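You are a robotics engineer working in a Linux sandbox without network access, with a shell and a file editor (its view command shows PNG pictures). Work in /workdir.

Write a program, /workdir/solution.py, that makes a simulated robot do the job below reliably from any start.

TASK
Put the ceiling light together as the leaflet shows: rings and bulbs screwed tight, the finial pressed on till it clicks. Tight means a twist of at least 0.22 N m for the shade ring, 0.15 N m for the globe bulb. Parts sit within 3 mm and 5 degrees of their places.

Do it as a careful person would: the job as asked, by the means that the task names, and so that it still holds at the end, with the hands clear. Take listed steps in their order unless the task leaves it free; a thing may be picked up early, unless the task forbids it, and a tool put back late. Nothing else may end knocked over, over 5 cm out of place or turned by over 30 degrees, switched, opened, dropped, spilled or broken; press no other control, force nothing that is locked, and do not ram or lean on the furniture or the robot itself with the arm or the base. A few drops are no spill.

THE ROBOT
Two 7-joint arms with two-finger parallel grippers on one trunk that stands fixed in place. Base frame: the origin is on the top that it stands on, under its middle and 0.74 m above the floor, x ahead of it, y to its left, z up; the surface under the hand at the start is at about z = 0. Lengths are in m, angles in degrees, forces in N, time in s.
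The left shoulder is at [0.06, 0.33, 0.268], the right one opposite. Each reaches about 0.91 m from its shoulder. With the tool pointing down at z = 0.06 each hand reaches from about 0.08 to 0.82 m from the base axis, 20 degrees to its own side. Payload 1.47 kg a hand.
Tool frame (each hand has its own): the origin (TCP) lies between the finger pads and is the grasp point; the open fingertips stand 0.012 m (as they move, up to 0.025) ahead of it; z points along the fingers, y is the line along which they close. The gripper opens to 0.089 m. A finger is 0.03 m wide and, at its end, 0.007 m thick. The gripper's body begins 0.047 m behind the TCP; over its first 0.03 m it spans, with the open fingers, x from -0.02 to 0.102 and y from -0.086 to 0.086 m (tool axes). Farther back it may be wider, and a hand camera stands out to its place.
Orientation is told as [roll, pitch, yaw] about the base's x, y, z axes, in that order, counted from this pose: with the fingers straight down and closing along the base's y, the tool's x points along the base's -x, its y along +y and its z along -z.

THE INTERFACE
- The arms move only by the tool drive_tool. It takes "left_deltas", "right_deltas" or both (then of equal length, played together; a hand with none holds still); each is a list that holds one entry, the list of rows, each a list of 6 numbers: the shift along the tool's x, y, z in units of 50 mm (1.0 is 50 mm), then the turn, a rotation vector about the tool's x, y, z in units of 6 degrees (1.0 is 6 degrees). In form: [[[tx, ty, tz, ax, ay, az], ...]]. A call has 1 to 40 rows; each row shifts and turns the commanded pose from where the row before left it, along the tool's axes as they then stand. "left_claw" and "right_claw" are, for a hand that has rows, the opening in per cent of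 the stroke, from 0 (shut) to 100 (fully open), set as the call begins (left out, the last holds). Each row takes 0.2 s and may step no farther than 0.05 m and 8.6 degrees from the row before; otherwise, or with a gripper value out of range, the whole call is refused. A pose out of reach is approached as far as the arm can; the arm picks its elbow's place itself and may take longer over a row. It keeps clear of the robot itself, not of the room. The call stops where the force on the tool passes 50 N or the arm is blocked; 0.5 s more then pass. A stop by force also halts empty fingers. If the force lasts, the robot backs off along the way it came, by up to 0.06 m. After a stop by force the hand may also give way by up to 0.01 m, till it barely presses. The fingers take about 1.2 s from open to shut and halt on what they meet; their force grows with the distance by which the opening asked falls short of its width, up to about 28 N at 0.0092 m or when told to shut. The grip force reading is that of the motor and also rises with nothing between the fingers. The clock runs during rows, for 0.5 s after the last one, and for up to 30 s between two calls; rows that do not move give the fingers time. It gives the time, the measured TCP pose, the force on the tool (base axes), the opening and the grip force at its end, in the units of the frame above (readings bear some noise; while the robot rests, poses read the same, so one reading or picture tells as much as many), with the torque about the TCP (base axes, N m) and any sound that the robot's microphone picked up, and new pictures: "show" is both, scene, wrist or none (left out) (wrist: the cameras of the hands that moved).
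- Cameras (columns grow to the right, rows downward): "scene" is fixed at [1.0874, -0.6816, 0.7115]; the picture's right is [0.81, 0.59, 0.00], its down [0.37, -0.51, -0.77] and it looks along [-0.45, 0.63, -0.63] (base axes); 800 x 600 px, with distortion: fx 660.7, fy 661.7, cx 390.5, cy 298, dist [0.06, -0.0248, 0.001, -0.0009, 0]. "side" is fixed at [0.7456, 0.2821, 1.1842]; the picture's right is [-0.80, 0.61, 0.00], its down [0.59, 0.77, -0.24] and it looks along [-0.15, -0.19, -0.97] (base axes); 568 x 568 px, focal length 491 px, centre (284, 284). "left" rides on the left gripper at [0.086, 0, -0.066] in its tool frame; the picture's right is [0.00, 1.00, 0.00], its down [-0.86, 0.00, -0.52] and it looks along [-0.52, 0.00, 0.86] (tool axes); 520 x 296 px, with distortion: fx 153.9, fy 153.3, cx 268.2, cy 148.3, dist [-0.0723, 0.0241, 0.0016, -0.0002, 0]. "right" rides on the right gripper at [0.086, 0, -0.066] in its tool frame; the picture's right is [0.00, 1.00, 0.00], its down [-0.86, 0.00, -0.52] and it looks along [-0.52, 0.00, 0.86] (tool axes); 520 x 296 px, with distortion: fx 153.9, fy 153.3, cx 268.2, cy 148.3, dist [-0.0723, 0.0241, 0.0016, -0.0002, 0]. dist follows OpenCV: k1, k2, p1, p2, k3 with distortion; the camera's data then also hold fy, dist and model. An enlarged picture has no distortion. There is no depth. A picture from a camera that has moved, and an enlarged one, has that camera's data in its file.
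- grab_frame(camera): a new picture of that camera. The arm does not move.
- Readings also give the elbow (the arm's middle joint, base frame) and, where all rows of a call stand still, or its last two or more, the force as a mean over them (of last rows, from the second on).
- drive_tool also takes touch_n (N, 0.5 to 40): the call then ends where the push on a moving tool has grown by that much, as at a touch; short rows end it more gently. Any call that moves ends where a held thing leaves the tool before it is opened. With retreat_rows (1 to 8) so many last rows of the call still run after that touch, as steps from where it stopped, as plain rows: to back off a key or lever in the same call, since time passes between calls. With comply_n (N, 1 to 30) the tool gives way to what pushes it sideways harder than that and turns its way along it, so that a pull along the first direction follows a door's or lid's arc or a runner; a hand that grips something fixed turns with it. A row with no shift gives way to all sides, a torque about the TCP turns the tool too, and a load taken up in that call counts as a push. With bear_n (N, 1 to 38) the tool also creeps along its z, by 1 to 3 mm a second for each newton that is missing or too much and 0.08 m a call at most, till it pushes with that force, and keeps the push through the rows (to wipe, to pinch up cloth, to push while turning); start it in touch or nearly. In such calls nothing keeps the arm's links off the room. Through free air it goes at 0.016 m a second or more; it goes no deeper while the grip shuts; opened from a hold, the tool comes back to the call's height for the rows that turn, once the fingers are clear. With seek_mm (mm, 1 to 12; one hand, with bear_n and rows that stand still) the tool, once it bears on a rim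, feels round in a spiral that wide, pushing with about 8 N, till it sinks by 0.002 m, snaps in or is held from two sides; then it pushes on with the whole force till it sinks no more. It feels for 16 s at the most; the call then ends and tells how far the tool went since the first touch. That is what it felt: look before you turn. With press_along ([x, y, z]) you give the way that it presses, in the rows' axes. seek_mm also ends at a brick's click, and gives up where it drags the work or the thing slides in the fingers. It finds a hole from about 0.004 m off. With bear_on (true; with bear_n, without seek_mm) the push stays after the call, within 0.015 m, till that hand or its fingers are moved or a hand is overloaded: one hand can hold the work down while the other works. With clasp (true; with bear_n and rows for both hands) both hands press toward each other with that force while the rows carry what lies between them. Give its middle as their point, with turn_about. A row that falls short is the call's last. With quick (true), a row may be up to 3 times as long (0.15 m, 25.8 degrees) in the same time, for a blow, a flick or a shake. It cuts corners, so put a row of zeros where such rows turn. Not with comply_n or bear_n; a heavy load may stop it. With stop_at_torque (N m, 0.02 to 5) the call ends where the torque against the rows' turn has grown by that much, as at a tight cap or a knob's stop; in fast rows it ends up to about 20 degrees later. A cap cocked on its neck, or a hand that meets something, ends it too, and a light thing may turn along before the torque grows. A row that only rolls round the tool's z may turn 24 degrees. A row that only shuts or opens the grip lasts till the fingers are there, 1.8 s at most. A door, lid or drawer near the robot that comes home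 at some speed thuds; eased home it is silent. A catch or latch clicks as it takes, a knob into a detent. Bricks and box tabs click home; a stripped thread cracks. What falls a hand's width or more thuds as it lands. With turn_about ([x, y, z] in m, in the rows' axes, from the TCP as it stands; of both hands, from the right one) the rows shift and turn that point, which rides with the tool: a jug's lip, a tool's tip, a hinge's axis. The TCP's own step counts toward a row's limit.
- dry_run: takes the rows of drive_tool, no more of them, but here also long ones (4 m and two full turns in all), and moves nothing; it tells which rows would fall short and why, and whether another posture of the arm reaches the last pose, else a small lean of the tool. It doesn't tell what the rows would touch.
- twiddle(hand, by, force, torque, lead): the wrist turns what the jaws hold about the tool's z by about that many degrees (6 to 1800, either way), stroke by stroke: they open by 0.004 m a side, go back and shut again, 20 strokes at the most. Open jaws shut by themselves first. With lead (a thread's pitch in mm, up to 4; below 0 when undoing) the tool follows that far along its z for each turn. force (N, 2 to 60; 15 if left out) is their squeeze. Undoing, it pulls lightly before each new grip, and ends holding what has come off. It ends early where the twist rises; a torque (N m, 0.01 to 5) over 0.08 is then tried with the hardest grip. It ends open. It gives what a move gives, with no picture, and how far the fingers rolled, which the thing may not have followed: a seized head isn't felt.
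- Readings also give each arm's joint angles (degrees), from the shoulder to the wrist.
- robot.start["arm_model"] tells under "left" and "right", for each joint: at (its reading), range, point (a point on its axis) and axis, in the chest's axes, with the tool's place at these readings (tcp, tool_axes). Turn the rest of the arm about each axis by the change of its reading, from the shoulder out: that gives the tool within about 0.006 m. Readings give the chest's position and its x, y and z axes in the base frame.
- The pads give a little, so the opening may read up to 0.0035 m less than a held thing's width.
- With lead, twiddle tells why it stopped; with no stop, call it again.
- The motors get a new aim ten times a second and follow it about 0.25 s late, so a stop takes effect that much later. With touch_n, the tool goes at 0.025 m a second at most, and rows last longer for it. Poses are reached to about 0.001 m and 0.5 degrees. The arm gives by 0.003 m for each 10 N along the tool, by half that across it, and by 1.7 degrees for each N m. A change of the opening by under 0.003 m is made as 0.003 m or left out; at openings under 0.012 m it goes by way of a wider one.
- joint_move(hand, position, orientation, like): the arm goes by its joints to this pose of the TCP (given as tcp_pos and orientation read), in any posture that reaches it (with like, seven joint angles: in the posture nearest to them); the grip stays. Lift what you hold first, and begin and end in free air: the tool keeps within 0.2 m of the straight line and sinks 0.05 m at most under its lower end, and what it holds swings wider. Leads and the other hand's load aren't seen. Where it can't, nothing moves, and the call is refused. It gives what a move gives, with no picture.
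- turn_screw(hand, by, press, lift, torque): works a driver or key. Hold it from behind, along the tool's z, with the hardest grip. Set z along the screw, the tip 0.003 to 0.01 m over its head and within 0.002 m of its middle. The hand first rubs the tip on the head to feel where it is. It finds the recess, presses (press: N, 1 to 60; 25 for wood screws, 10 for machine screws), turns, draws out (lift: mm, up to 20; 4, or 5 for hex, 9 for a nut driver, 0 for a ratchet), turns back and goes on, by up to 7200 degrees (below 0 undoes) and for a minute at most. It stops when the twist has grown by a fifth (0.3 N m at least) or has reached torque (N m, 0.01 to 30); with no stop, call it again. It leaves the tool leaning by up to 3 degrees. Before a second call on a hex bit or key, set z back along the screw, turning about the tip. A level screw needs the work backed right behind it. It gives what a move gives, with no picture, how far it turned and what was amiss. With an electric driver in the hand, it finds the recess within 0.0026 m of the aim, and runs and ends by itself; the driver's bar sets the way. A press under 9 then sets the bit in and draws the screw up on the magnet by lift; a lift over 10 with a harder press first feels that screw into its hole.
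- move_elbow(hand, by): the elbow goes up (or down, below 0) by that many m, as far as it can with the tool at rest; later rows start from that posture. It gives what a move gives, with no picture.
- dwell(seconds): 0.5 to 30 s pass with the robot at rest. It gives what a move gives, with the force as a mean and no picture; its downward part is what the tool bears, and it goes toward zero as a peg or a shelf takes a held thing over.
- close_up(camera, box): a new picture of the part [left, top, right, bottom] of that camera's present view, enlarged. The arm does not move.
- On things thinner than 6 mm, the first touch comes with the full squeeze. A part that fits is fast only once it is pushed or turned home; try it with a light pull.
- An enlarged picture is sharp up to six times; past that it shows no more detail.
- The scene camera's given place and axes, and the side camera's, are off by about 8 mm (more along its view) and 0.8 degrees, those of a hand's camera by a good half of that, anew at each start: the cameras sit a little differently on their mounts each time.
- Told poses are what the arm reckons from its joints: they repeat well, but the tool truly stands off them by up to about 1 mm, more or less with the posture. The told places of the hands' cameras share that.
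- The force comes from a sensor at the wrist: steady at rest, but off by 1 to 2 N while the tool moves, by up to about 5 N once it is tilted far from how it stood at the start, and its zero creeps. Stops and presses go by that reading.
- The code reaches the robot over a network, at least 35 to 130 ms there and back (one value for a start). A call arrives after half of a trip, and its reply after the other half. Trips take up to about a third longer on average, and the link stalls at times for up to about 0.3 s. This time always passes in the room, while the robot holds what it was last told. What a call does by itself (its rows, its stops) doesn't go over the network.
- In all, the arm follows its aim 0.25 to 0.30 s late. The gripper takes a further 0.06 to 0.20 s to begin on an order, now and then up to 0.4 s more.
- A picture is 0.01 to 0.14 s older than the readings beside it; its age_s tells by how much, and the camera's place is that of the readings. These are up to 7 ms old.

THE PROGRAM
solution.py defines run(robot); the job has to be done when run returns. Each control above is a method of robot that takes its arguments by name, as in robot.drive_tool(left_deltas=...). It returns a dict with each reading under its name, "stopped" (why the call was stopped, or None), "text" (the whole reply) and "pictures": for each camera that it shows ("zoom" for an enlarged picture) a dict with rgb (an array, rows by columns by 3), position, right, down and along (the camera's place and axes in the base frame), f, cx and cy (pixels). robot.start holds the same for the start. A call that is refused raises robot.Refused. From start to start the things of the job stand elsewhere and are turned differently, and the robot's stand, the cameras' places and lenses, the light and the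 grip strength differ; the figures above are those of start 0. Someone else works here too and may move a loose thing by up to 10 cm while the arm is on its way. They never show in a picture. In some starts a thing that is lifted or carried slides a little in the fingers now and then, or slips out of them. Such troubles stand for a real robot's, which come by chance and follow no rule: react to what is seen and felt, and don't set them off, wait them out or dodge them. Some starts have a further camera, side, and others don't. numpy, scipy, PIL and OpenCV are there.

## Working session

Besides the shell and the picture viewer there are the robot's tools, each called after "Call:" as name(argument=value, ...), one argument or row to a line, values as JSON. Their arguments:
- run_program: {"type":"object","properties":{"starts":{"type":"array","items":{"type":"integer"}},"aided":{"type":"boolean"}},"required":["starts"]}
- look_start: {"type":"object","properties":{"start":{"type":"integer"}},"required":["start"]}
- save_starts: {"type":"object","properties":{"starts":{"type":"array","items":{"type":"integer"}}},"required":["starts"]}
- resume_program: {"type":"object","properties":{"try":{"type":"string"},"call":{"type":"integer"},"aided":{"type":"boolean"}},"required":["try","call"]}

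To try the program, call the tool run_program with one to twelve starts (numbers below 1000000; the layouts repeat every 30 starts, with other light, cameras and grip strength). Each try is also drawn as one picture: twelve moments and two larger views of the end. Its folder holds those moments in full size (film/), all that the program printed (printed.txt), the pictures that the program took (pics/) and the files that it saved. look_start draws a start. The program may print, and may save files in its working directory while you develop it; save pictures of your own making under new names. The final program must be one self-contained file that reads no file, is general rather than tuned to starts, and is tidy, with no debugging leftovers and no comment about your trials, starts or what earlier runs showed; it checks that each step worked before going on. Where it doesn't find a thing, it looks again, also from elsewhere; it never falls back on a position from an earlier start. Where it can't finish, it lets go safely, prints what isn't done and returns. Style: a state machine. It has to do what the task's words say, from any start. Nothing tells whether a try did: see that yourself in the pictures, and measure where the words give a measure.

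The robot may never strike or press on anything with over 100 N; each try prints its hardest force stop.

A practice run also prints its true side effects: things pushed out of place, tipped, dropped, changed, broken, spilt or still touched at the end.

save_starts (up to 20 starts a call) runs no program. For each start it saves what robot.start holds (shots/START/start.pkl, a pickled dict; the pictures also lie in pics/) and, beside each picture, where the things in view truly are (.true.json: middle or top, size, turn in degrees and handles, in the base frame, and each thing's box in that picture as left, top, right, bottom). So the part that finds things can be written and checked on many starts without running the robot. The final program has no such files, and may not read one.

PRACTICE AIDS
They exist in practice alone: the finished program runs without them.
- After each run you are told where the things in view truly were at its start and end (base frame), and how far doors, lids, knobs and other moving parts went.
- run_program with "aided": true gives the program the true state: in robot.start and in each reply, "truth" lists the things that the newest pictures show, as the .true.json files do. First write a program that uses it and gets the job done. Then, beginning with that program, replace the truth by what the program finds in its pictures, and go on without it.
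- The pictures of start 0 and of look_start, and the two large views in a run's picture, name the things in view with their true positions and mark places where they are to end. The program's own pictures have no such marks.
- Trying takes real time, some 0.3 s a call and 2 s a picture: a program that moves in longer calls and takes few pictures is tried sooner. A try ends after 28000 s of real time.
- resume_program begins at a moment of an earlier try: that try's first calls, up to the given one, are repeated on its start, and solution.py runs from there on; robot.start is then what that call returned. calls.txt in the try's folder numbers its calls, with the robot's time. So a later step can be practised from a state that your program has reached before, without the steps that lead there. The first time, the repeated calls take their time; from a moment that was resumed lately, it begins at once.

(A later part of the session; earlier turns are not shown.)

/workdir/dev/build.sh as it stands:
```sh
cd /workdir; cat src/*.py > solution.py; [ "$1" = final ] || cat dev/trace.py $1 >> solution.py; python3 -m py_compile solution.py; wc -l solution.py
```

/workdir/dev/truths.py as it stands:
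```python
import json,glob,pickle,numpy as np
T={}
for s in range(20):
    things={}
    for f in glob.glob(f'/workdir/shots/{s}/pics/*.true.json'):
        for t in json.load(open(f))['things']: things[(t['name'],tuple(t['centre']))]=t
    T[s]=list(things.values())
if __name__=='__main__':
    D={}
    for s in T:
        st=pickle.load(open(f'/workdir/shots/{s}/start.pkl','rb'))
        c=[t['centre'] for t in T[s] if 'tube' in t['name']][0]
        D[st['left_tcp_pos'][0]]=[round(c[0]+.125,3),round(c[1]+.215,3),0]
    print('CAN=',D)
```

```bash
cd /workdir && ls && wc -l src/*.py && grep -n "solve(" dev/fake.py
```

```text
__pycache__
dev
pics
runs
shots
solution.py
src
src_015
src_020
start0
t1.py
tmp
  113 src/10_geometry.py
  173 src/20_shapes.py
   54 src/25_kit.py
  269 src/30_vision.py
  228 src/35_world.py
  103 src/40_kinematics.py
  135 src/50_rig.py
  230 src/60_planner.py
  458 src/70_job.py
 1763 total
88:            h.T=T1;q=h.m.solve(T1,h.q,0)
```

```bash
cd /workdir && cat src/70_job.py
```

```text
# ---------------------------------------------------------------- the job

# Where the left hand stands to look: x and y from the lamp, its height and its yaw. The right hand mirrors them.
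LAMP_STANDS = ((0.01, -0.02, 0.21, 295), (-0.01, 0.02, 0.25, 120))
SIDE_STANDS = ((-0.02, 0.22, 0.3, 100),)
SEARCH_STANDS = ((-0.1, 0.42, 0.27, 200), (0.08, 0.36, 0.27, 150), (0.08, 0.1, 0.27, 200), (-0.1, 0.12, 0.28, 160))
HALF_TURNS, SIDE_TURNS = np.array([0, 180]), np.array([90, 135, 180, 225, 270])
EASIEST_FIRST = (SHADE, BULB, SLEEVE, RING, TUBE, FINIAL)
SETBACKS_ALLOWED = 16


class State(enum.Enum):
    SURVEY = "survey"
    CHOOSE = "choose"
    SEARCH = "search"
    APPROACH = "approach"
    GRASP = "grasp"
    SET_ASIDE = "set_aside"
    CARRY = "carry"
    INSERT = "insert"
    SCREW = "screw"
    RELEASE = "release"
    PRESS = "press"
    CHECK = "check"
    RECOVER = "recover"
    FINISH = "finish"
    DONE = "done"


class Job:
    """The state machine: each state is a method that gives the next state or raises a Setback."""

    def __init__(self, robot):
        self.rig, self.world = Rig(robot), World()
        self.arm = self.rig.arms[0]
        self.surveyed = False
        self.kind = self.pick = self.place = None
        self.load = self.left_at = None
        self.fastened = False
        self.setbacks, self.shunned = [], []

    def run(self):
        state = State.SURVEY
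        while state is not State.DONE:
            try:
                state = getattr(self, state.value)()
            except (Setback, self.rig.robot.Refused) as trouble:
                self.setbacks.append(str(trouble))
                state = State.RECOVER
            if len(self.setbacks) >= SETBACKS_ALLOWED and state is not State.DONE:
                state = State.FINISH

    # -------- moves and looks that the states share

    def rise(self):
        goal = aloft(self.arm.aim, self.load)
        for _ in range(2):
            if goal.p[2] > self.arm.aim.p[2] + 0.005:
                stopped = self.arm.follow([(self.arm.aim.toward(goal, 0.25), 0.01), (goal, 0.03)], rest=1)
                if stopped:
                    raise Setback(stopped)

    def travel(self, goal, low=None, rolling=False):
        """Go to a pose in free air, in a posture that suits the work to be done below it."""
        if not low and norm(self.arm.pose.p - goal.p) < 0.003 and self.arm.pose.degrees_to(goal) < 2:
            return
        planner = Planner(self.world, self.arm)
        cost, joints = planner.stance(goal, low, rolling)
        if not np.isfinite(cost):
            raise Setback("a pose is out of reach")
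        self.rise()
        try:
            for via in planner.route(self.arm.joints, joints, self.load):
                self.arm.fly(self.arm.model.forward(via)[0], via)
            self.arm.fly(goal, joints)
        except self.rig.robot.Refused:
            nearer = aloft(self.arm.aim.toward(goal, 0.3), self.load)
            if planner.room(nearer, self.arm.width) > 0.015 and np.isfinite(planner.stance(nearer).cost):
                self.arm.move(nearer)
            raise

    def use(self, arm):
        """Work with this arm from now on, with the other one out of the way."""
        if arm is not self.arm:
            self.travel(self.arm.lookout)
            self.arm = arm

    def look_from(self, pose):
        self.travel(pose)
        self.arm.hold(opening=FULL_OPENING)
        return self.rig.look_down(self.arm)

    def tour(self, stands, further=0):
        poses = [Pose(self.world.frame.at_height(0).p + [x, y * self.arm.sign, z],
                      tool_axes((yaw + further) * self.arm.sign)) for x, y, z, yaw in stands]
        return [self.look_from(pose) for pose in poses if self.arm.model.solve(pose) is not None]

    def look_over_bench(self):
        return [self.rig.look_at(self.world.frame.p + [-0.02, y, 0], 0.21) for y in (0, -0.37, 0.37)]

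    def look_at_lamp(self, part):
        """Views of a part at the lamp, all made to agree with the hand's camera about the lamp's place."""
        middle = self.world.frame.p + 0.05 * UP
        views = [self.rig.look_at(part.middle, part.shape.reach + 0.015, self.arm),
                 self.rig.look_at(middle, 0.14), self.rig.look_at(middle, 0.14, self.arm)]
        if self.world.register(views, [part]) < 0.4:
            raise Setback("the lamp doesn't show where it stood")
        return views[:2]

    def measure_load(self, views=None):
        """Measure how the part sits in the fingers."""
        if not self.arm.holds(self.kind):
            raise Setback(f"the {self.kind.name} is not in the fingers")
        part = self.load.within(self.arm.pose)
        views = views or [self.rig.look_at(part.middle, self.kind.reach + 0.015, self.arm)]
        views[0].slack = 1e-5
        part, fit = max((refine(part, views, self.world.bodies(), reaches, shift=0.003, swing=0.1)
                         for reaches in ((3, 2, 1, 0.7), (12, 8, 5, 3, 2, 1, 0.7))), key=lambda found: found[1].support)
        if fit.support < 0.3:
            raise Setback(f"the {self.kind.name} doesn't show in the fingers")
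        self.load = part.within(self.arm.pose.inverse())

    @property
    def post(self):
        return self.place.post.within(self.world.frame)

    @property
    def height(self):
        """The height of the held part's foot over its post's foot."""
        return self.load.within(self.arm.pose).pose.p[2] - self.post.pose.p[2]

    def over_post(self, height):
        """The tool's pose that holds the part upright on its post's axis, with its foot at this height."""
        axes = aligning(self.arm.aim.R @ self.load.pose.axis, UP) @ self.arm.aim.R
        return Pose(self.post.point(height) - axes @ self.load.pose.p, axes)

    def downward(self):
        return (self.arm.aim.R.T @ -UP).tolist()

    def let_go(self):
        self.load = None
        self.arm.hold(opening=self.arm.width + 0.012)
        self.rise()

    def lay_down(self, tool):
        self.travel(aloft(tool, self.load), tool)
        self.arm.follow([(tool.shifted(0.006 * UP), 0.005), (tool.shifted(-0.001 * UP), 0.001)], touch_n=3)
        self.let_go()

    def put_back(self):
        """Set the held part down where it was taken, or leave it on its post if it is on one."""
        if self.world.post_under(self.load.within(self.arm.pose)):
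            self.let_go()
        else:
            self.lay_down(self.pick.tool)

    def look_below(self):
        """Look around the hand for the part that it was after."""
        self.arm.move(self.arm.aim.shifted(0.04 * UP), opening=FULL_OPENING)
        below = self.arm.pose.at_height(0.02).p
        self.world.discover(self.kind, [self.rig.look_at(below, 0.2, arm) for arm in (self.arm, None)])

    def try_another_post(self):
        """The thread hasn't caught the part: take it on to another post, or leave that to a better grasp."""
        self.world.note_misfit(self.kind, self.place.post)
        self.setbacks.append(f"the thread didn't catch the {self.kind.name}")
        posts = self.world.posts_for(self.load.within(self.arm.pose))
        if not can_screw(self.load) or not Planner(self.world, self.arm).best_place(self.load, posts):
            return State.RELEASE
        if self.arm.follow([(self.arm.aim.shifted(0.012 * UP), 0.002)], touch_n=8):
            self.world.misfits.discard(self.place.post)
            return State.RELEASE
        return State.CARRY

    # -------- the states

    def survey(self):
        """Find the lamp, calibrate the cameras on it, and find the leaflet and the parts."""
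        further, views, near = -20 * len(self.setbacks), [], []
        for self.arm in self.rig.arms:
            views.append(self.look_from(self.arm.lookout.shifted([0, -0.02 * self.arm.sign * len(self.setbacks), 0])))
        overview = self.rig.overview()
        inward = [self.rig.look_at([*SHARED_AREA.mean(0), 0], 0.25, arm) for arm in self.rig.arms]
        if not self.world.spot_lamp([overview] + inward):
            raise Setback("the canopy doesn't show")
        bench = self.look_over_bench()
        for arm in self.rig.arms:
            self.use(arm)
            near += self.tour(LAMP_STANDS, further)
            views += self.tour(SIDE_STANDS)
        if not self.world.calibrate(near + bench[:1]):
            raise Setback("the canopy can't be measured")
        self.world.find_leaflet([overview] + inward + near)
        for kind in EASIEST_FIRST:
            self.world.discover(kind, views + near + bench)
        self.surveyed = True
        return State.SEARCH if any(map(self.world.missing, LEAFLET_ORDER)) else State.CHOOSE

    def search(self):
        """Look for the missing parts from other places."""
        for arm in sorted(self.rig.arms, key=lambda arm: arm is not self.arm):
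            if any(map(self.world.missing, LEAFLET_ORDER)):
                self.use(arm)
                views = self.tour(SEARCH_STANDS[::-1], 25 * (len(self.setbacks) % 4)) + [self.look_from(arm.lookout)]
                views += self.look_over_bench()
                for kind in EASIEST_FIRST:
                    self.world.discover(kind, views)
        if self.kind and not self.world.loose_parts(self.kind):
            raise Setback(f"no {self.kind.name} is to be seen")
        return State.CHOOSE

    def choose(self):
        """Choose the next part in the leaflet's order, the hand and the grasp."""
        self.kind = next(filter(self.world.open_posts, LEAFLET_ORDER), None)
        if not self.kind:
            return State.FINISH
        parts = self.world.loose_parts(self.kind)
        if not parts:
            return State.SEARCH
        parts = [part for part in parts if self.world.headroom(part.skin(0.005)) > 0.012] or parts
        for ignored in ([], self.world.loose):
            planners = [(part, Planner(self.world, arm, ignored + [part]))
                        for part in parts for arm in self.rig.arms if arm.model.within_reach(part.middle)]
            offers = [pick for part, planner in planners for pick in planner.offers(part, self.shunned)]
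            self.pick = (first_of_best_plan(offers, parts, self.world.open_posts(self.kind))
                         or cheapest(pick for part, planner in planners for pick in planner.picks(part, self.shunned)))
            if self.pick:
                self.shunned.append(self.pick.tool)
                return State.APPROACH
        raise Setback(f"no {self.kind.name} lies so that it can be taken")

    def approach(self):
        """Bring the hand just over the part, and see on the way whether the part is still there."""
        part, tool = self.pick.part, self.pick.tool
        self.use(self.pick.arm)
        self.travel(aloft(tool), tool, self.world.post_under(part) and can_screw(as_held(part, tool)))
        self.arm.hold(opening=self.pick.opening)
        around = [self.rig.look_at(part.middle, 0.15, arm) for arm in (self.arm, None)]
        self.world.review([other for other in self.world.loose
                           if other is not part and norm(other.middle - part.middle) < 0.15], around)
        self.aim_at_part(around[1:])
        tips = self.pick.tool.outward(hand_corners(self.pick.opening))[:, 2].min()
        self.arm.move(self.pick.tool.shifted((self.pick.part.skin(0.005)[:, 2].max() + 0.02 - tips) * UP))
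        self.aim_at_part([self.rig.look_at(part.middle, 0.1)])
        return State.GRASP

    def aim_at_part(self, further_views):
        """Measure the chosen part closely and adapt the grasp to it."""
        before = self.pick.part
        close = self.rig.look_at(before.middle, self.kind.reach + 0.02, self.arm)
        close.slack = 1e-5
        part = self.world.follow(before, [close] + further_views)
        if part and norm(part.middle - before.middle) < 0.008:
            planner = Planner(self.world, self.arm, [part])
            tool = min((tool for _, tool in planner.grasps(part)), key=self.pick.tool.degrees_to, default=None)
            if tool and tool.degrees_to(self.pick.tool) < 12:
                self.pick = self.pick._replace(part=part, tool=tool)
                return
        raise Setback(f"the {self.kind.name} doesn't lie as it did")

    def grasp(self):
        """Go down around the part, shut the fingers and lift it."""
        part, tool = self.pick.part, self.pick.tool
        self.arm.follow([(tool.at_height(self.arm.aim.p[2]), 0.004), (tool, 0.004)], touch_n=4)
        if self.arm.pose.p[2] > tool.p[2] + 0.003:
            raise Setback("the fingers met something on their way down")
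        self.arm.hold(opening=0)
        self.world.loose.remove(part)
        if not self.arm.holds(self.kind):
            self.arm.hold(opening=self.pick.opening)
            raise Setback(f"the fingers didn't close on the {self.kind.name}")
        self.load, self.fastened = as_held(part, self.arm.pose), False
        post = self.world.post_under(part)
        if not post:
            self.world.misfits.clear()
        elif post is self.pick.post and can_screw(self.load):
            self.place = Place(0, post, tool)
            self.look_at_lamp(part)
            return State.SCREW
        self.rise()
        return State.CARRY

    def set_aside(self):
        """Lay a part that can't be fitted from this grasp where it is easy to take."""
        spot = Planner(self.world, self.arm).clear_spot(self.pick.part, self.pick.tool)
        self.setbacks.append(f"the {self.kind.name} couldn't be fitted as it was held")
        self.lay_down((spot or self.pick).tool)
        self.look_below()
        return State.CHOOSE

    def carry(self):
        """Bring the part over its post and line it up by what the cameras show of both."""
        self.rise()
        self.measure_load()
        planner, posts = Planner(self.world, self.arm), self.world.posts_for(self.load.within(self.arm.pose))
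        self.place = (planner.best_place(self.load, [post for post in posts if post is self.pick.post])
                      or planner.best_place(self.load, posts))
        if not self.place:
            return State.SET_ASIDE
        self.travel(aloft(self.place.tool, self.load), self.place.tool, can_screw(self.load))
        mouth = self.post.shape.height
        self.arm.move(self.over_post(mouth + 0.02))
        self.measure_load(self.look_at_lamp(self.load.within(self.arm.pose)))
        self.arm.move(self.over_post(mouth + 0.005), step=0.006)
        return State.INSERT

    def insert(self):
        """Lower the part onto its post, feeling for the way in if it catches."""
        self.rig.sounds.clear()
        kind, rest = self.kind, self.kind.home + self.kind.thread
        stages = [(self.post.shape.height - 0.005, 0.002), (rest + 0.004, 0.005), (kind.home - 0.003, 0.0015)]
        for feel in (4, 6, None):
            self.arm.follow([(self.arm.aim.shifted((height - self.height) * UP), step)
                             for height, step in stages if height < self.height] or [(self.arm.aim, 1)], touch_n=4)
            if feel and self.height > rest + 0.003 and self.arm.holds(kind):
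                self.arm.hold(2, bear_n=7, seek_mm=feel, press_along=self.downward())
            if not self.arm.holds(kind):
                raise Setback(f"the {kind.name} left the fingers")
            if kind.pitch and self.height < rest - kind.thread / 2:
                return self.try_another_post()
            if self.height < rest + 0.003:
                return State.SCREW if can_screw(self.load) else State.RELEASE
        raise Setback(f"the {kind.name} doesn't go onto its post")

    def screw(self):
        """Turn the part stroke by stroke till it resists, then tighten it. If it binds early, turn it back."""
        arm, kind, height = self.arm, self.kind, self.height
        about = Pose(self.load.point(kind.waist), aligning(UP, -self.load.pose.axis))
        to_turn = 360 * (kind.thread / kind.pitch + 1.5)
        while to_turn > 0:
            stroke, before, slack_twist = arm.model.roll_left(arm.joints), arm.pose.p[2], arm.reading("ft_torque")[2]
            resists = stroke and arm.twist(stroke, about, step=16, bear_n=4, stop_at_torque=0.42 * kind.twist)
            height, to_turn = max(height + arm.pose.p[2] - before, kind.home), to_turn - max(stroke, 60)
            if resists and self.tighten(about, slack_twist):
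                if height < kind.home + 0.6 * kind.thread:
                    self.fastened = True
                    return State.RELEASE
                arm.twist(-arm.model.roll_left(arm.joints, -1), about, bear_n=2)
            arm.hold(opening=kind.width + 0.01)
            arm.move(Pose(self.post.point(height + kind.waist + TOP_GRIP), aligning(arm.aim.axis, -UP) @ arm.aim.R))
            arm.twist(-arm.model.roll_left(arm.joints, -1))
            arm.hold(opening=0)
            about = Pose()
            self.load = Body(kind, Pose(self.post.point(height))).within(arm.pose.inverse())
            if not arm.holds(kind):
                raise Setback(f"the fingers lost the {kind.name}")
        return self.try_another_post()

    def tighten(self, about, slack_twist):
        """Turn on in small steps till the wrist feels the twist that the part needs."""
        twist = 0.0
        for count in range(30):
            self.arm.twist(2.0 if count and twist < 0.1 else 1.0, about, rest=1)
            twist = self.arm.reading("ft_torque")[2] - slack_twist
            if twist >= self.kind.twist:
                return True
        return False

    def release(self):
        """Open the fingers and take the hand off the part."""
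        height = np.clip(self.height, self.kind.home, self.kind.home + self.kind.thread * (not self.fastened))
        self.left_at = Body(self.kind, Pose(self.post.point(height)))
        self.let_go()
        if self.kind is FINIAL:
            self.fastened = self.rig.heard("snap", "click")
        return State.CHECK

    def press(self):
        """Press the finial home with the shut fingertips, ever harder, till it clicks."""
        arm, tips = self.arm, finger_reach(0) * UP
        top = self.kind.home + self.kind.height + tips[2]
        outward = heading(bearing_of(self.post.pose.p - arm.model.points[1]))
        yaws = bearing_of(outward) + HALF_TURNS
        self.travel(Planner(self.world, arm).stand_over([self.post.point(top + 0.03)], yaws))
        self.look_at_lamp(self.kind.at_home(self.post))
        arm.hold(opening=0)
        arm.move(Pose(self.post.point(top + 0.012), arm.aim.R))
        arm.follow([(arm.aim.shifted(-0.016 * UP), 0.002)], touch_n=4)
        touch, pushed = arm.pose.outward(tips), np.zeros(3)
        for count in range(22):
            force, stray = arm.reading("ft_force"), arm.pose.outward(tips) - touch
            if self.rig.heard("snap", "click") or norm(stray) > 0.006:
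                break
            # The arm gives outward as the push grows, and a finial that sticks is rocked a little.
            step = (0.00015 * force - 0.7 * stray) * [1, 1, 0] - (force[2] < 39) * 0.0025 * (UP + 0.25 * outward)
            step += (force[2] > 30) * 0.002 * heading(90 * count)
            pushed += step
            if arm.push(step):
                break
        arm.push(0.004 * UP - pushed, rows=4)
        self.fastened = self.rig.heard("snap", "click")
        self.rise()
        arm.hold(opening=FULL_OPENING)
        return State.CHECK

    def check(self):
        """See whether the part sits in its place; in doubt, look from another side too."""
        kind, post = self.kind, self.place.post
        for last in (False, True):
            views = self.look_at_lamp(self.left_at)
            part, fit = self.world.measure(self.left_at, views)
            x, y, z = part.middle - kind.at_home(self.post).middle
            in_place = fit.support > 0.3 and max(np.hypot(x, y), abs(z)) < 0.003 and part.tilt < 5
            if in_place and (self.fastened or not (kind.pitch or kind is FINIAL)):
                self.world.fitted[kind, post] = kind.at_home(post)
                self.world.misfits.clear()
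                self.setbacks, self.shunned = [], []
                return State.CHOOSE
            if last or fit.support > 0.5 and not self.fastened and self.world.post_under(part):
                break
            yaws = bearing_of(-self.arm.pose.R[:, 0]) + SIDE_TURNS
            stands = np.linspace(self.post.pose.p, self.world.frame.p + 0.02 * UP, 4)[:3] + 0.19 * UP
            self.travel(Planner(self.world, self.arm).stand_over(stands, yaws))
        self.setbacks.append(f"the {kind.name} isn't home yet")
        if kind is FINIAL and self.world.post_under(part):
            return State.PRESS
        if fit.support > 0.3:
            self.world.loose.append(part)
        return State.CHOOSE

    def recover(self):
        """After a setback, try again with the part in the hand, or free the hand and see how things lie."""
        self.rig.call("dwell", seconds=1.5)
        self.arm.aim = self.arm.pose
        if not self.surveyed:
            return State.SURVEY
        if self.load and self.arm.width > 0.0015:
            on_post = self.world.post_under(self.load.within(self.arm.pose))
            if len(self.setbacks) % 3 and self.arm.holds(self.kind) and not on_post:
                return State.CARRY
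            self.put_back()
        self.load = None
        self.rise()
        if self.kind and self.world.missing(self.kind):
            self.look_below()
        for leaflet in self.world.leaflet:
            views = [self.rig.look_at(leaflet.middle, 0.27, arm) for arm in (self.arm, None)]
            self.world.measure_leaflet(leaflet, views)
        return State.CHOOSE

    def finish(self):
        """Let go of anything held, take the hands away and tell how the job stands."""
        for step in (lambda: self.load and self.put_back(), lambda: self.travel(self.arm.lookout)):
            try:
                step()
            except (Setback, self.rig.robot.Refused) as trouble:
                self.setbacks.append(str(trouble))
        left = [f"{len(self.world.open_posts(kind))} x {kind.name}" for kind in LEAFLET_ORDER
                if self.world.open_posts(kind)]
        if left:
            print(f"Not fitted: {', '.join(left)}. Last trouble: {self.setbacks[-1]}.")
        else:
            print("The light is put together.")
        return State.DONE


def run(robot):
    Job(robot).run()
```

```bash
cd /workdir && sed -i 's/h.m.solve(T1,h.q,0)/h.m.solve(T1,seed=h.q,margin=0)/' dev/fake.py && cat src/60_planner.py src/50_rig.py
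```

```text
# ---------------------------------------------------------------- planning

TRAVEL_HEIGHT = 0.17
TOP_GRIP = 0.012
STRAIGHT = 8.0

Pick = collections.namedtuple("Pick", "cost arm part tool opening post")
Place = collections.namedtuple("Place", "cost post tool")
Stance = collections.namedtuple("Stance", "cost joints")


def clearance(points, pieces):
    """The least distance from these points to these boxes and cylinders."""
    beyond = [piece.shape.beyond(piece.pose.inward(points) - piece.shape.height / 2 * UP) for piece in pieces]
    return float(np.sqrt(min((np.maximum(gaps, 0) ** 2).sum(1).min(initial=1.0) for gaps in beyond)))


def crowding(gap):
    """The cost of passing this close to something."""
    return np.inf if gap < 0.0015 else (max(0.012 - gap, 0) / 0.005) ** 2


def aloft(tool, load=None):
    """This pose, raised till the hand and its load are above everything on the bench."""
    points = np.concatenate([hand_corners(0.02), hand_corners(FULL_OPENING)] + ([load.skin(0.005)] if load else []))
    return tool.shifted(max(TRAVEL_HEIGHT - tool.outward(points)[:, 2].min(), 0) * UP)


def slant(load):
    """The angle between the fingers and the axis of the part in them."""
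    return 180 - load.tilt


def can_screw(load):
    return bool(load.shape.pitch) and slant(load) < STRAIGHT


def rim_grasps(shade):
    for bearing, flip in itertools.product(range(0, 360, 15), (0, 180)):
        wall = shade.pose * Pose(R=spin(UP, bearing)) * Pose([0, 0.0651, 0.03], tool_axes(0, roll=-15) @ spin(UP, flip))
        yield 0.0, wall.shifted((0.011 - finger_reach(SHADE.width)) * wall.axis)


def grasp_attitudes(part):
    """Yields costs and tool axes with which a part can be taken across its waist."""
    if part.tilt < 35:
        upright = aligning(UP, part.pose.axis) if part.tilt > 4 else np.eye(3)
        for yaw, lean in itertools.product(range(0, 360, 15), (0, -20, 20)):
            yield abs(lean) / 5, upright @ tool_axes(yaw, lean)
        return
    ends = (0, 180) if part.shape.two_ended else (0,)
    skews = (0, -18, 18, -36, 36) if part.shape is BULB else (0,)
    for end, skew, lean, roll, flip in itertools.product(ends, skews, range(0, 61, 10), (0, -18, 18), (0, 180)):
        axes = tool_axes(bearing_of(part.pose.axis) + end + skew, lean) @ spin(UP, flip)
        yield (lean / 45) ** 2 + (skew / 30) ** 2 + (roll / 16) ** 2, spin(part.pose.axis, roll) @ axes


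def as_held(part, tool):
    """The part in the tool's frame; of a two-ended one, the end that points away from the hand is its foot."""
    load = part.within(tool.inverse())
    return load.nudged(0.0, np.pi * load.pose.R[:, 0]) if part.shape.two_ended and load.tilt < 90 else load


class Planner:
    """Finds grasps, placings and ways for one arm, while the other waits at its lookout."""

    def __init__(self, world, arm, without=()):
        self.world, self.arm = world, arm
        idle = next(other for other in arm.rig.arms if other is not arm)
        bodies = [body for body in world.bodies() if body not in without and body.shape is not WORK_BOARD.shape]
        bodies += [piece.within(idle.lookout) for piece in hand_boxes(FULL_OPENING)]
        bodies += idle.model.limbs(idle.model.solve(idle.lookout))
        self.points = np.concatenate([body.skin(0.005 if isinstance(body.shape, Lathe) else 0.012) for body in bodies])
        self.index = cKDTree(self.points, balanced_tree=False)
        self.sparse = self.points[np.unique(np.round(self.points / 0.012), axis=0, return_index=True)[1]]

    def elbow_room(self, pieces):
        """How far these limbs or loads keep from everything."""
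        lowest = min(min(piece.pose.p[2], piece.point(piece.shape.height)[2]) - piece.shape.radius for piece in pieces)
        return clearance(self.sparse[self.sparse[:, 2] > lowest - 0.025], pieces)

    def room(self, tool, *widths):
        """How far the hand keeps from everything, at each of these openings; 0 if it meets the bench."""
        if min(self.world.headroom(tool.outward(hand_corners(width)), 0.002) for width in widths) < 0.001:
            return 0.0
        local = tool.inward(self.points[self.index.query_ball_point(tool.outward([0.01, 0, -0.09]), 0.14)])
        local = local[(local[:, 2] < 0.05) & (abs(local[:, 1]) < 0.11) & (abs(local[:, 0] - 0.025) < 0.11)]
        return min(0.025, *(clearance(local, hand_boxes(width)) for width in widths))

    def stance(self, high, low=None, rolling=False):
        """The best posture in which to come to a pose, go down to another and maybe roll the wrist there."""
        model, options = self.arm.model, [Stance(np.inf, None)]
        for twist in (0, -25, -50, -75):
            postures = [model.solve(pose, twist) for pose in (high, low) if pose]
            if rolling and postures[-1] is not None:
                postures += [model.solve(low, rolled, margin=2) for rolled in model.rolled_twists(postures[-1])]
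            if any(joints is None for joints in postures):
                if not twist and any(joints is None for joints in postures[:2]):
                    break
                continue
            if np.ptp(postures[:2], axis=0).max() > 50:
                continue
            gap = min(self.elbow_room(model.limbs(joints)) for joints in postures)
            swing, _, _, elbow, _, wrist, _ = np.transpose(postures)
            stretched, folded, straight = (50 - min(elbow)) / 20, (max(elbow) - 150) / 15, (25 - min(wrist)) / 10
            # Till the leaflet has been found, the shoulder's bulge is best turned backward.
            tight = max((0.025 - gap) / 0.008, 0 if self.world.leaflet else (25 - min(swing)) / 8)
            cost = (np.maximum([stretched, folded, straight, tight], 0) ** 2).sum() + abs(twist) / 100
            options.append(Stance(cost if gap > 0.008 else np.inf, postures[0]))
            if tight <= 0:
                break
        return min(options, key=lambda option: option.cost)

    def strain(self, tool, load=None, rolling=False):
        """The cost of the arm's way to this pose from above."""
        cost, joints = self.stance(aloft(tool, load), tool, rolling)
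        across = max(-self.arm.sign * (tool.p[1] - self.world.frame.p[1]), -0.1) / 0.1
        return cost + across + 1 + abs(joints - self.arm.joints).max() / 400 if np.isfinite(cost) else cost

    def grasps(self, part):
        """Yields costs and tool poses that hold a part with the fingertips off the bench."""
        if part.shape is SHADE:
            yield from rim_grasps(part)
            return
        width, reach = part.shape.width, finger_reach(part.shape.width)
        depths = ((0, TOP_GRIP),) if part.tilt < 35 else ((0, reach - 0.014), (1.5, reach - 0.007))
        for (cost, axes), (extra, ahead) in itertools.product(grasp_attitudes(part), depths):
            load = as_held(part, Pose(R=axes))
            waist = axes @ load.point(part.shape.waist)
            tool = Pose(waist - ahead * axes[:, 2], axes)
            tool = tool.shifted(max(0.002 - self.world.headroom(tool.outward(hand_corners(width)), 0.002), 0) * UP)
            x, _, z = tool.inward(waist)
            bite = min(0.015 - abs(x), reach - z)
            if bite > 0.004:
                yield cost + extra + (slant(load) / 45) ** 2 + (max(0.008 - bite, 0) / 0.003) ** 2, tool

    def picks(self, part, shunned):
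        """Yields the ways to pick up a part, roughly the best first."""
        width, options = part.shape.width, []
        for cost, tool in self.grasps(part):
            cost += 5 * sum(norm(tool.p - bad.p) < 0.015 and tool.degrees_to(bad) < 25 for bad in shunned)
            for play, extra in ((0.01, 1.2), (0.02, 0)):
                price = cost + extra + crowding(self.room(tool, width, width + play))
                if not np.isfinite(price):
                    break
                options.append(Pick(price, self.arm, part, tool, width + play, None))
        for pick in sorted(options, key=lambda pick: pick.cost):
            above = [pick.tool.shifted(height * UP) for height in (0.015, 0.03, 0.05, 0.08)]
            if min(self.room(tool, pick.opening) for tool in above) > 0.0015:
                cost = pick.cost + self.strain(pick.tool, as_held(part, pick.tool))
                if np.isfinite(cost):
                    yield pick._replace(cost=cost)

    def offers(self, part, shunned):
        """Yields good ways to pick up a part, each with a post and with the cost of fitting it there."""
        posts, places = self.world.posts_for(part), {}
        for pick in sorted(itertools.islice(self.picks(part, shunned), 120), key=lambda pick: pick.cost):
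            load = as_held(part, pick.tool)
            attitude = tuple(np.round(load.pose.axis, 1))
            for post in posts:
                served = sum(place is not None for key, place in places.items() if key[0] is post)
                if (post, attitude) not in places and served < 3:
                    place = places[post, attitude] = self.best_place(load, [post])
                    if place:
                        yield pick._replace(cost=pick.cost + place.cost, post=post)

    def best_place(self, load, posts):
        """The best way to set the part in the hand onto one of these posts, or None."""
        kind, model, options = load.shape, self.arm.model, []
        for post, angle in itertools.product(posts, range(0, 360, 15)):
            foot = post.within(self.world.frame).point(kind.home + kind.thread)
            tool = Pose(foot, spin(UP, angle)) * load.pose.inverse()
            cost = crowding(self.room(tool, kind.width, kind.width + 0.012))
            if np.isfinite(cost):
                cost += self.strain(tool, load, can_screw(load))
            if np.isfinite(cost) and kind.pitch:
                cost += 600 / (model.roll_left(model.solve(tool)) + 10) if can_screw(load) else 6
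            options.append(Place(cost, post, tool))
        return cheapest(options)

    def clear_spot(self, part, tool):
        """The tool's pose that lays a part, taken with this grasp, in the open with its top toward the shoulder."""
        load, shoulder = part.within(tool.inverse()), self.arm.model.points[1]
        ground = np.append(part.middle[:2], part.skin(0.003)[:, 2].min())
        options = []
        for spot in self.world.board.outward(ground_grid((-0.1, -0.36), (0.11, 0.37), 0.04) + 0.012 * UP):
            gap = self.index.query(spot + 0.02 * UP)[0] - part.shape.reach
            swing = spin(UP, bearing_of(shoulder - spot) - bearing_of(part.pose.axis) if part.tilt > 35 else 0)
            laid = tool.turned(swing, ground).shifted(spot - ground)
            if gap > 0.01 and self.room(laid.shifted(0.003 * UP), part.shape.width + 0.012) > 0.004:
                options.append(Place(self.strain(laid, load) - 100 * min(gap, 0.06), None, laid))
        return cheapest(options)

    def stand_over(self, points, yaws):
        """The easiest of these poses with the fingers pointing down."""
        return min((Pose(point, tool_axes(yaw)) for point in points for yaw in yaws), key=self.strain)

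    def route(self, start, end, load, depth=3):
        """The postures between these two by which the arm keeps clear of everything."""
        model, gaps, heights = self.arm.model, [], []
        for joints in np.linspace(start, end, 3 + int(abs(end - start).max() / 8)):
            tool = model.forward(joints)[0]
            pieces = model.limbs(joints) + ([load.within(tool)] if load else [])
            gaps.append(min(self.room(tool, self.arm.width), self.elbow_room(pieces)))
            heights.append(tool.p[2])
        if min(gaps) >= min(0.015, gaps[0], gaps[-1]) and min(heights) > min(heights[0], heights[-1]) - 0.035:
            return []
        middle = (start + end) / 2
        tool = model.forward(middle)[0]
        if self.elbow_room(model.limbs(middle)[-3:]) < 0.02:
            middle[:3] += [15, 0, -15]
        via = model.solve(tool.at_height(max(tool.p[2], heights[0], heights[-1]) + 0.03), seed=middle, margin=1)
        if via is None or not depth:
            raise Setback("there is no clear way for the arm")
        return self.route(start, via, load, depth - 1) + [via] + self.route(via, end, load, depth - 1)


def first_of_best_plan(offers, parts, posts):
    """Share the posts out among the parts at the least cost, and give the easiest pick of that plan."""
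    best = {(part, post): cheapest(pick for pick in offers if pick.part is part and pick.post is post)
            for part in parts for post in posts}
    plans = [[best[pair] for pair in zip(parts, order)] for order in itertools.permutations(posts)]
    return cheapest(min(plans, key=lambda plan: sum(pick.cost if pick else 100 for pick in plan)))


def cheapest(options):
    return min((option for option in options if option and np.isfinite(option.cost)),
               key=lambda option: option.cost, default=None)


class Arm:
    """One arm. aim is its commanded pose, from which drive_tool counts its rows."""

    def __init__(self, rig, side):
        self.rig, self.side, self.sign = rig, side, 1 if side == "left" else -1
        self.model = Kinematics(rig.readings["arm_model"][side], np.array(rig.readings["chest position"]))
        self.camera_mount = self.pose.inverse() * camera_pose(rig.readings["pictures"][side])
        self.aim = self.pose
        self.lookout = Pose([0.5, 0.48 * self.sign, 0.3], tool_axes(270 * self.sign))

    def reading(self, name):
        return np.array(self.rig.readings[f"{self.side}_{name}"], float)

    @property
    def pose(self):
        return Pose(self.reading("tcp_pos"), tool_axes(*self.reading("orientation")[::-1]))

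    @property
    def joints(self):
        return self.reading("joint angles")

    @property
    def width(self):
        return float(np.clip(self.reading("grip_width"), 0, FULL_OPENING))

    def _play(self, rows, goal, opening=None, **options):
        """Play rows of shifts (m) and turns (degrees) that lead to goal. Gives the reason for a stop, if any."""
        if opening is not None:
            options[f"{self.side}_claw"] = float(np.clip(100 * opening / FULL_OPENING, 0, 100))
        rows, stopped = (np.array(rows) / np.repeat([0.05, 6.0], 3)).tolist(), None
        while rows and not stopped:
            stopped = self.rig.call("drive_tool", **{f"{self.side}_deltas": [rows[:40]]}, **options)["stopped"]
            rows = rows[40:]
        self._note_aim(goal, stopped or "bear_n" in options)
        return stopped

    def _note_aim(self, goal, astray):
        there = norm(self.pose.p - goal.p) < 0.0012 and self.pose.degrees_to(goal) < 0.8
        self.aim = goal if there and not astray else self.pose

    def follow(self, legs, rest=0, **options):
        """Go in straight lines; each leg is a pose and the length of its rows."""
        rows, start = [], self.aim
        for goal, step in legs:
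            count = int(max(norm(goal.p - start.p) / step, start.degrees_to(goal) / 8)) + 1
            poses = [start.toward(goal, k / count) for k in range(count + 1)]
            moves = [before.inverse() * after for before, after in zip(poses, poses[1:])]
            rows += [[*move.p, *np.degrees(rotvec_of(move.R))] for move in moves]
            start = goal
        return self._play(rows + [[0.0] * 6] * rest, start, **options)

    def move(self, goal, step=0.03, **options):
        """Go straight to a pose through free air and come to rest there."""
        for _ in range(3):
            stopped = self.follow([(goal, step)], rest=1, **options)
            if stopped:
                raise Setback(stopped)
            if self.aim is goal:
                return
        if norm(self.pose.p - goal.p) > 0.003:
            raise Setback("the hand fell short of its pose")

    def hold(self, rows=1, **options):
        return self._play([[0.0] * 6] * rows, self.aim, **options)

    def push(self, by, rows=1):
        """Shift the commanded pose by this much, wherever the hand is held up."""
        return self._play([[*(self.pose.R.T @ by / rows), 0, 0, 0]] * rows, self.aim)

    def twist(self, degrees, about=Pose(), step=23.0, rest=0, **options):
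        """Turn about the z axis of a frame that rides with the tool."""
        count = int(abs(degrees) / (step if about.axis[2] == 1 else min(step, 8.4))) + 1
        rows = [[0, 0, 0, *(about.axis * degrees / count)]] * count + [[0.0] * 6] * rest
        if about.p.any():
            options["turn_about"] = about.p.tolist()
        return self._play(rows, self.aim * Pose().turned(spin(about.axis, degrees), about.p), **options)

    def fly(self, goal, joints):
        orientation = Rotation.from_matrix(goal.R @ TOOL_DOWN).as_euler("xyz", degrees=True)
        stopped = self.rig.call("joint_move", hand=self.side, position=goal.p.tolist(),
                                orientation=orientation.tolist(), like=joints.tolist())["stopped"]
        self._note_aim(goal, stopped)
        if stopped:
            raise Setback(stopped)

    def holds(self, kind):
        return max(kind.width - 0.005, 0.0015) < self.width < kind.width + 0.004

    def bodies(self):
        return [piece.within(self.pose) for piece in hand_boxes(self.width)] + self.model.limbs(self.joints)


class Rig:
    """The robot, with its latest readings and the sounds that it has heard."""

    def __init__(self, robot):
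        self.robot, self.readings, self.sounds = robot, robot.start, []
        pictures = robot.start["pictures"]
        self.cameras = {name: Camera(name, pictures[name]) for name in ("left", "right", "scene")}
        self.scene_pose = camera_pose(pictures["scene"])
        self.arms = [Arm(self, side) for side in ("left", "right")]

    def call(self, control, **arguments):
        reply = getattr(self.robot, control)(**arguments)
        if "left_tcp_pos" in reply:
            self.readings = reply
        self.sounds += [line for line in reply["text"].splitlines() if line.startswith("heard")]
        return reply

    def heard(self, *words):
        return any(word in sound for word in words for sound in self.sounds)

    def _view(self, camera, corners):
        picture = self.call("close_up", camera=camera.name, box=[int(k) for k in np.ravel(corners)])["pictures"]["zoom"]
        return View(camera, picture, [body for arm in self.arms for body in arm.bodies()])

    def overview(self):
        return self._view(self.cameras["scene"], [(0, 0), self.cameras["scene"].size])

    def look_down(self, arm):
        """A wide view of what lies ahead of a hand's fingers."""
        camera = self.cameras[arm.side]
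        return self._view(camera, camera.size * [(0.2, 0), (0.82, 0.62)])

    def look_at(self, point, radius, arm=None):
        """An enlarged view of a ball of space, from that arm's hand or else from the scene camera."""
        camera = self.cameras[arm.side if arm else "scene"]
        local = (arm.pose * arm.camera_mount if arm else self.scene_pose).inward(point)
        local = local + radius * np.concatenate([np.eye(3)[:2], -np.eye(3)[:2]]) @ aligning(UP, local).T
        flat = np.clip(local / np.maximum(local[:, 2:], 0.01), [-1.6, -1, 1], [1.6, 1, 1])
        pixels = cv2.projectPoints(flat, np.zeros(3), np.zeros(3), camera.matrix, camera.distortion)[0][:, 0]
        low = np.clip(pixels.min(0), 0, camera.size - 40)
        return self._view(camera, [low, np.clip(pixels.max(0), low + 40, camera.size)])
```

```bash
cd /workdir && export OMP_NUM_THREADS=1 && sh dev/build.sh && (timeout 550 python dev/fake.py 0 > tmp/fake0.txt 2>&1 & timeout 550 python dev/plan_real.py 020_start6 > tmp/pr6.txt 2>&1; timeout 250 python dev/plan_real.py 020_start17 > tmp/pr17.txt 2>&1; wait); tail -8 tmp/fake0.txt | cut -c1-220; tail -20 tmp/pr6.txt | cut -c1-200; tail -20 tmp/pr17.txt | cut -c1-200
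```

```text
1832 solution.py
 [716s #540] release
 [719s #542] check
   register 0.95 yaw 0.2 at [550.3  29.9  68.1] err [ 0.3 -0.1  0.1] tilt 0.0/0
   checked at [597.1 111.5 109. ] err [ 0.1  0.1 -0. ] tilt 0.0/0 off [ 0.1  0.  -0.1] sup 0.95 fastened True fitted 14
 [719s #545] choose
 [719s #545] finish
The light is put together.
cpu 207.048416863 pictures 211
020_start6
   132s
   sleeve r [724. -83.  29.] t0>165 cost 7.7 l20>15 room 25 q21,34,0 c0.0 -> l20>30 q40,31,0 c0.0
   NO ROUTE left [ 33.  -4. -50. 108.  -4.  75.  74.] [-6. 44.  0. 59. -0. 77.  7.]
   NO ROUTE left [-6. 44.  0. 59. -0. 77.  7.] [ 59.  38.   0.  97. -82. 102. 136.]
   finial l [721. 400.  23.] t93>13 cost 11.5 l0>0 room 25 q-6,44,0 c4.0 -> l93>45 q59,38,0 c0.0
020_start17
   109s
   ERR finial [ 3. -6.  7.] t14/93
   e bulb l [356. 279.  19.] t78>-89 cost 20.2 l52>136 room 2 q26,13,0 c0.0 -> l48>-108 q19,35,0 c0.0
```

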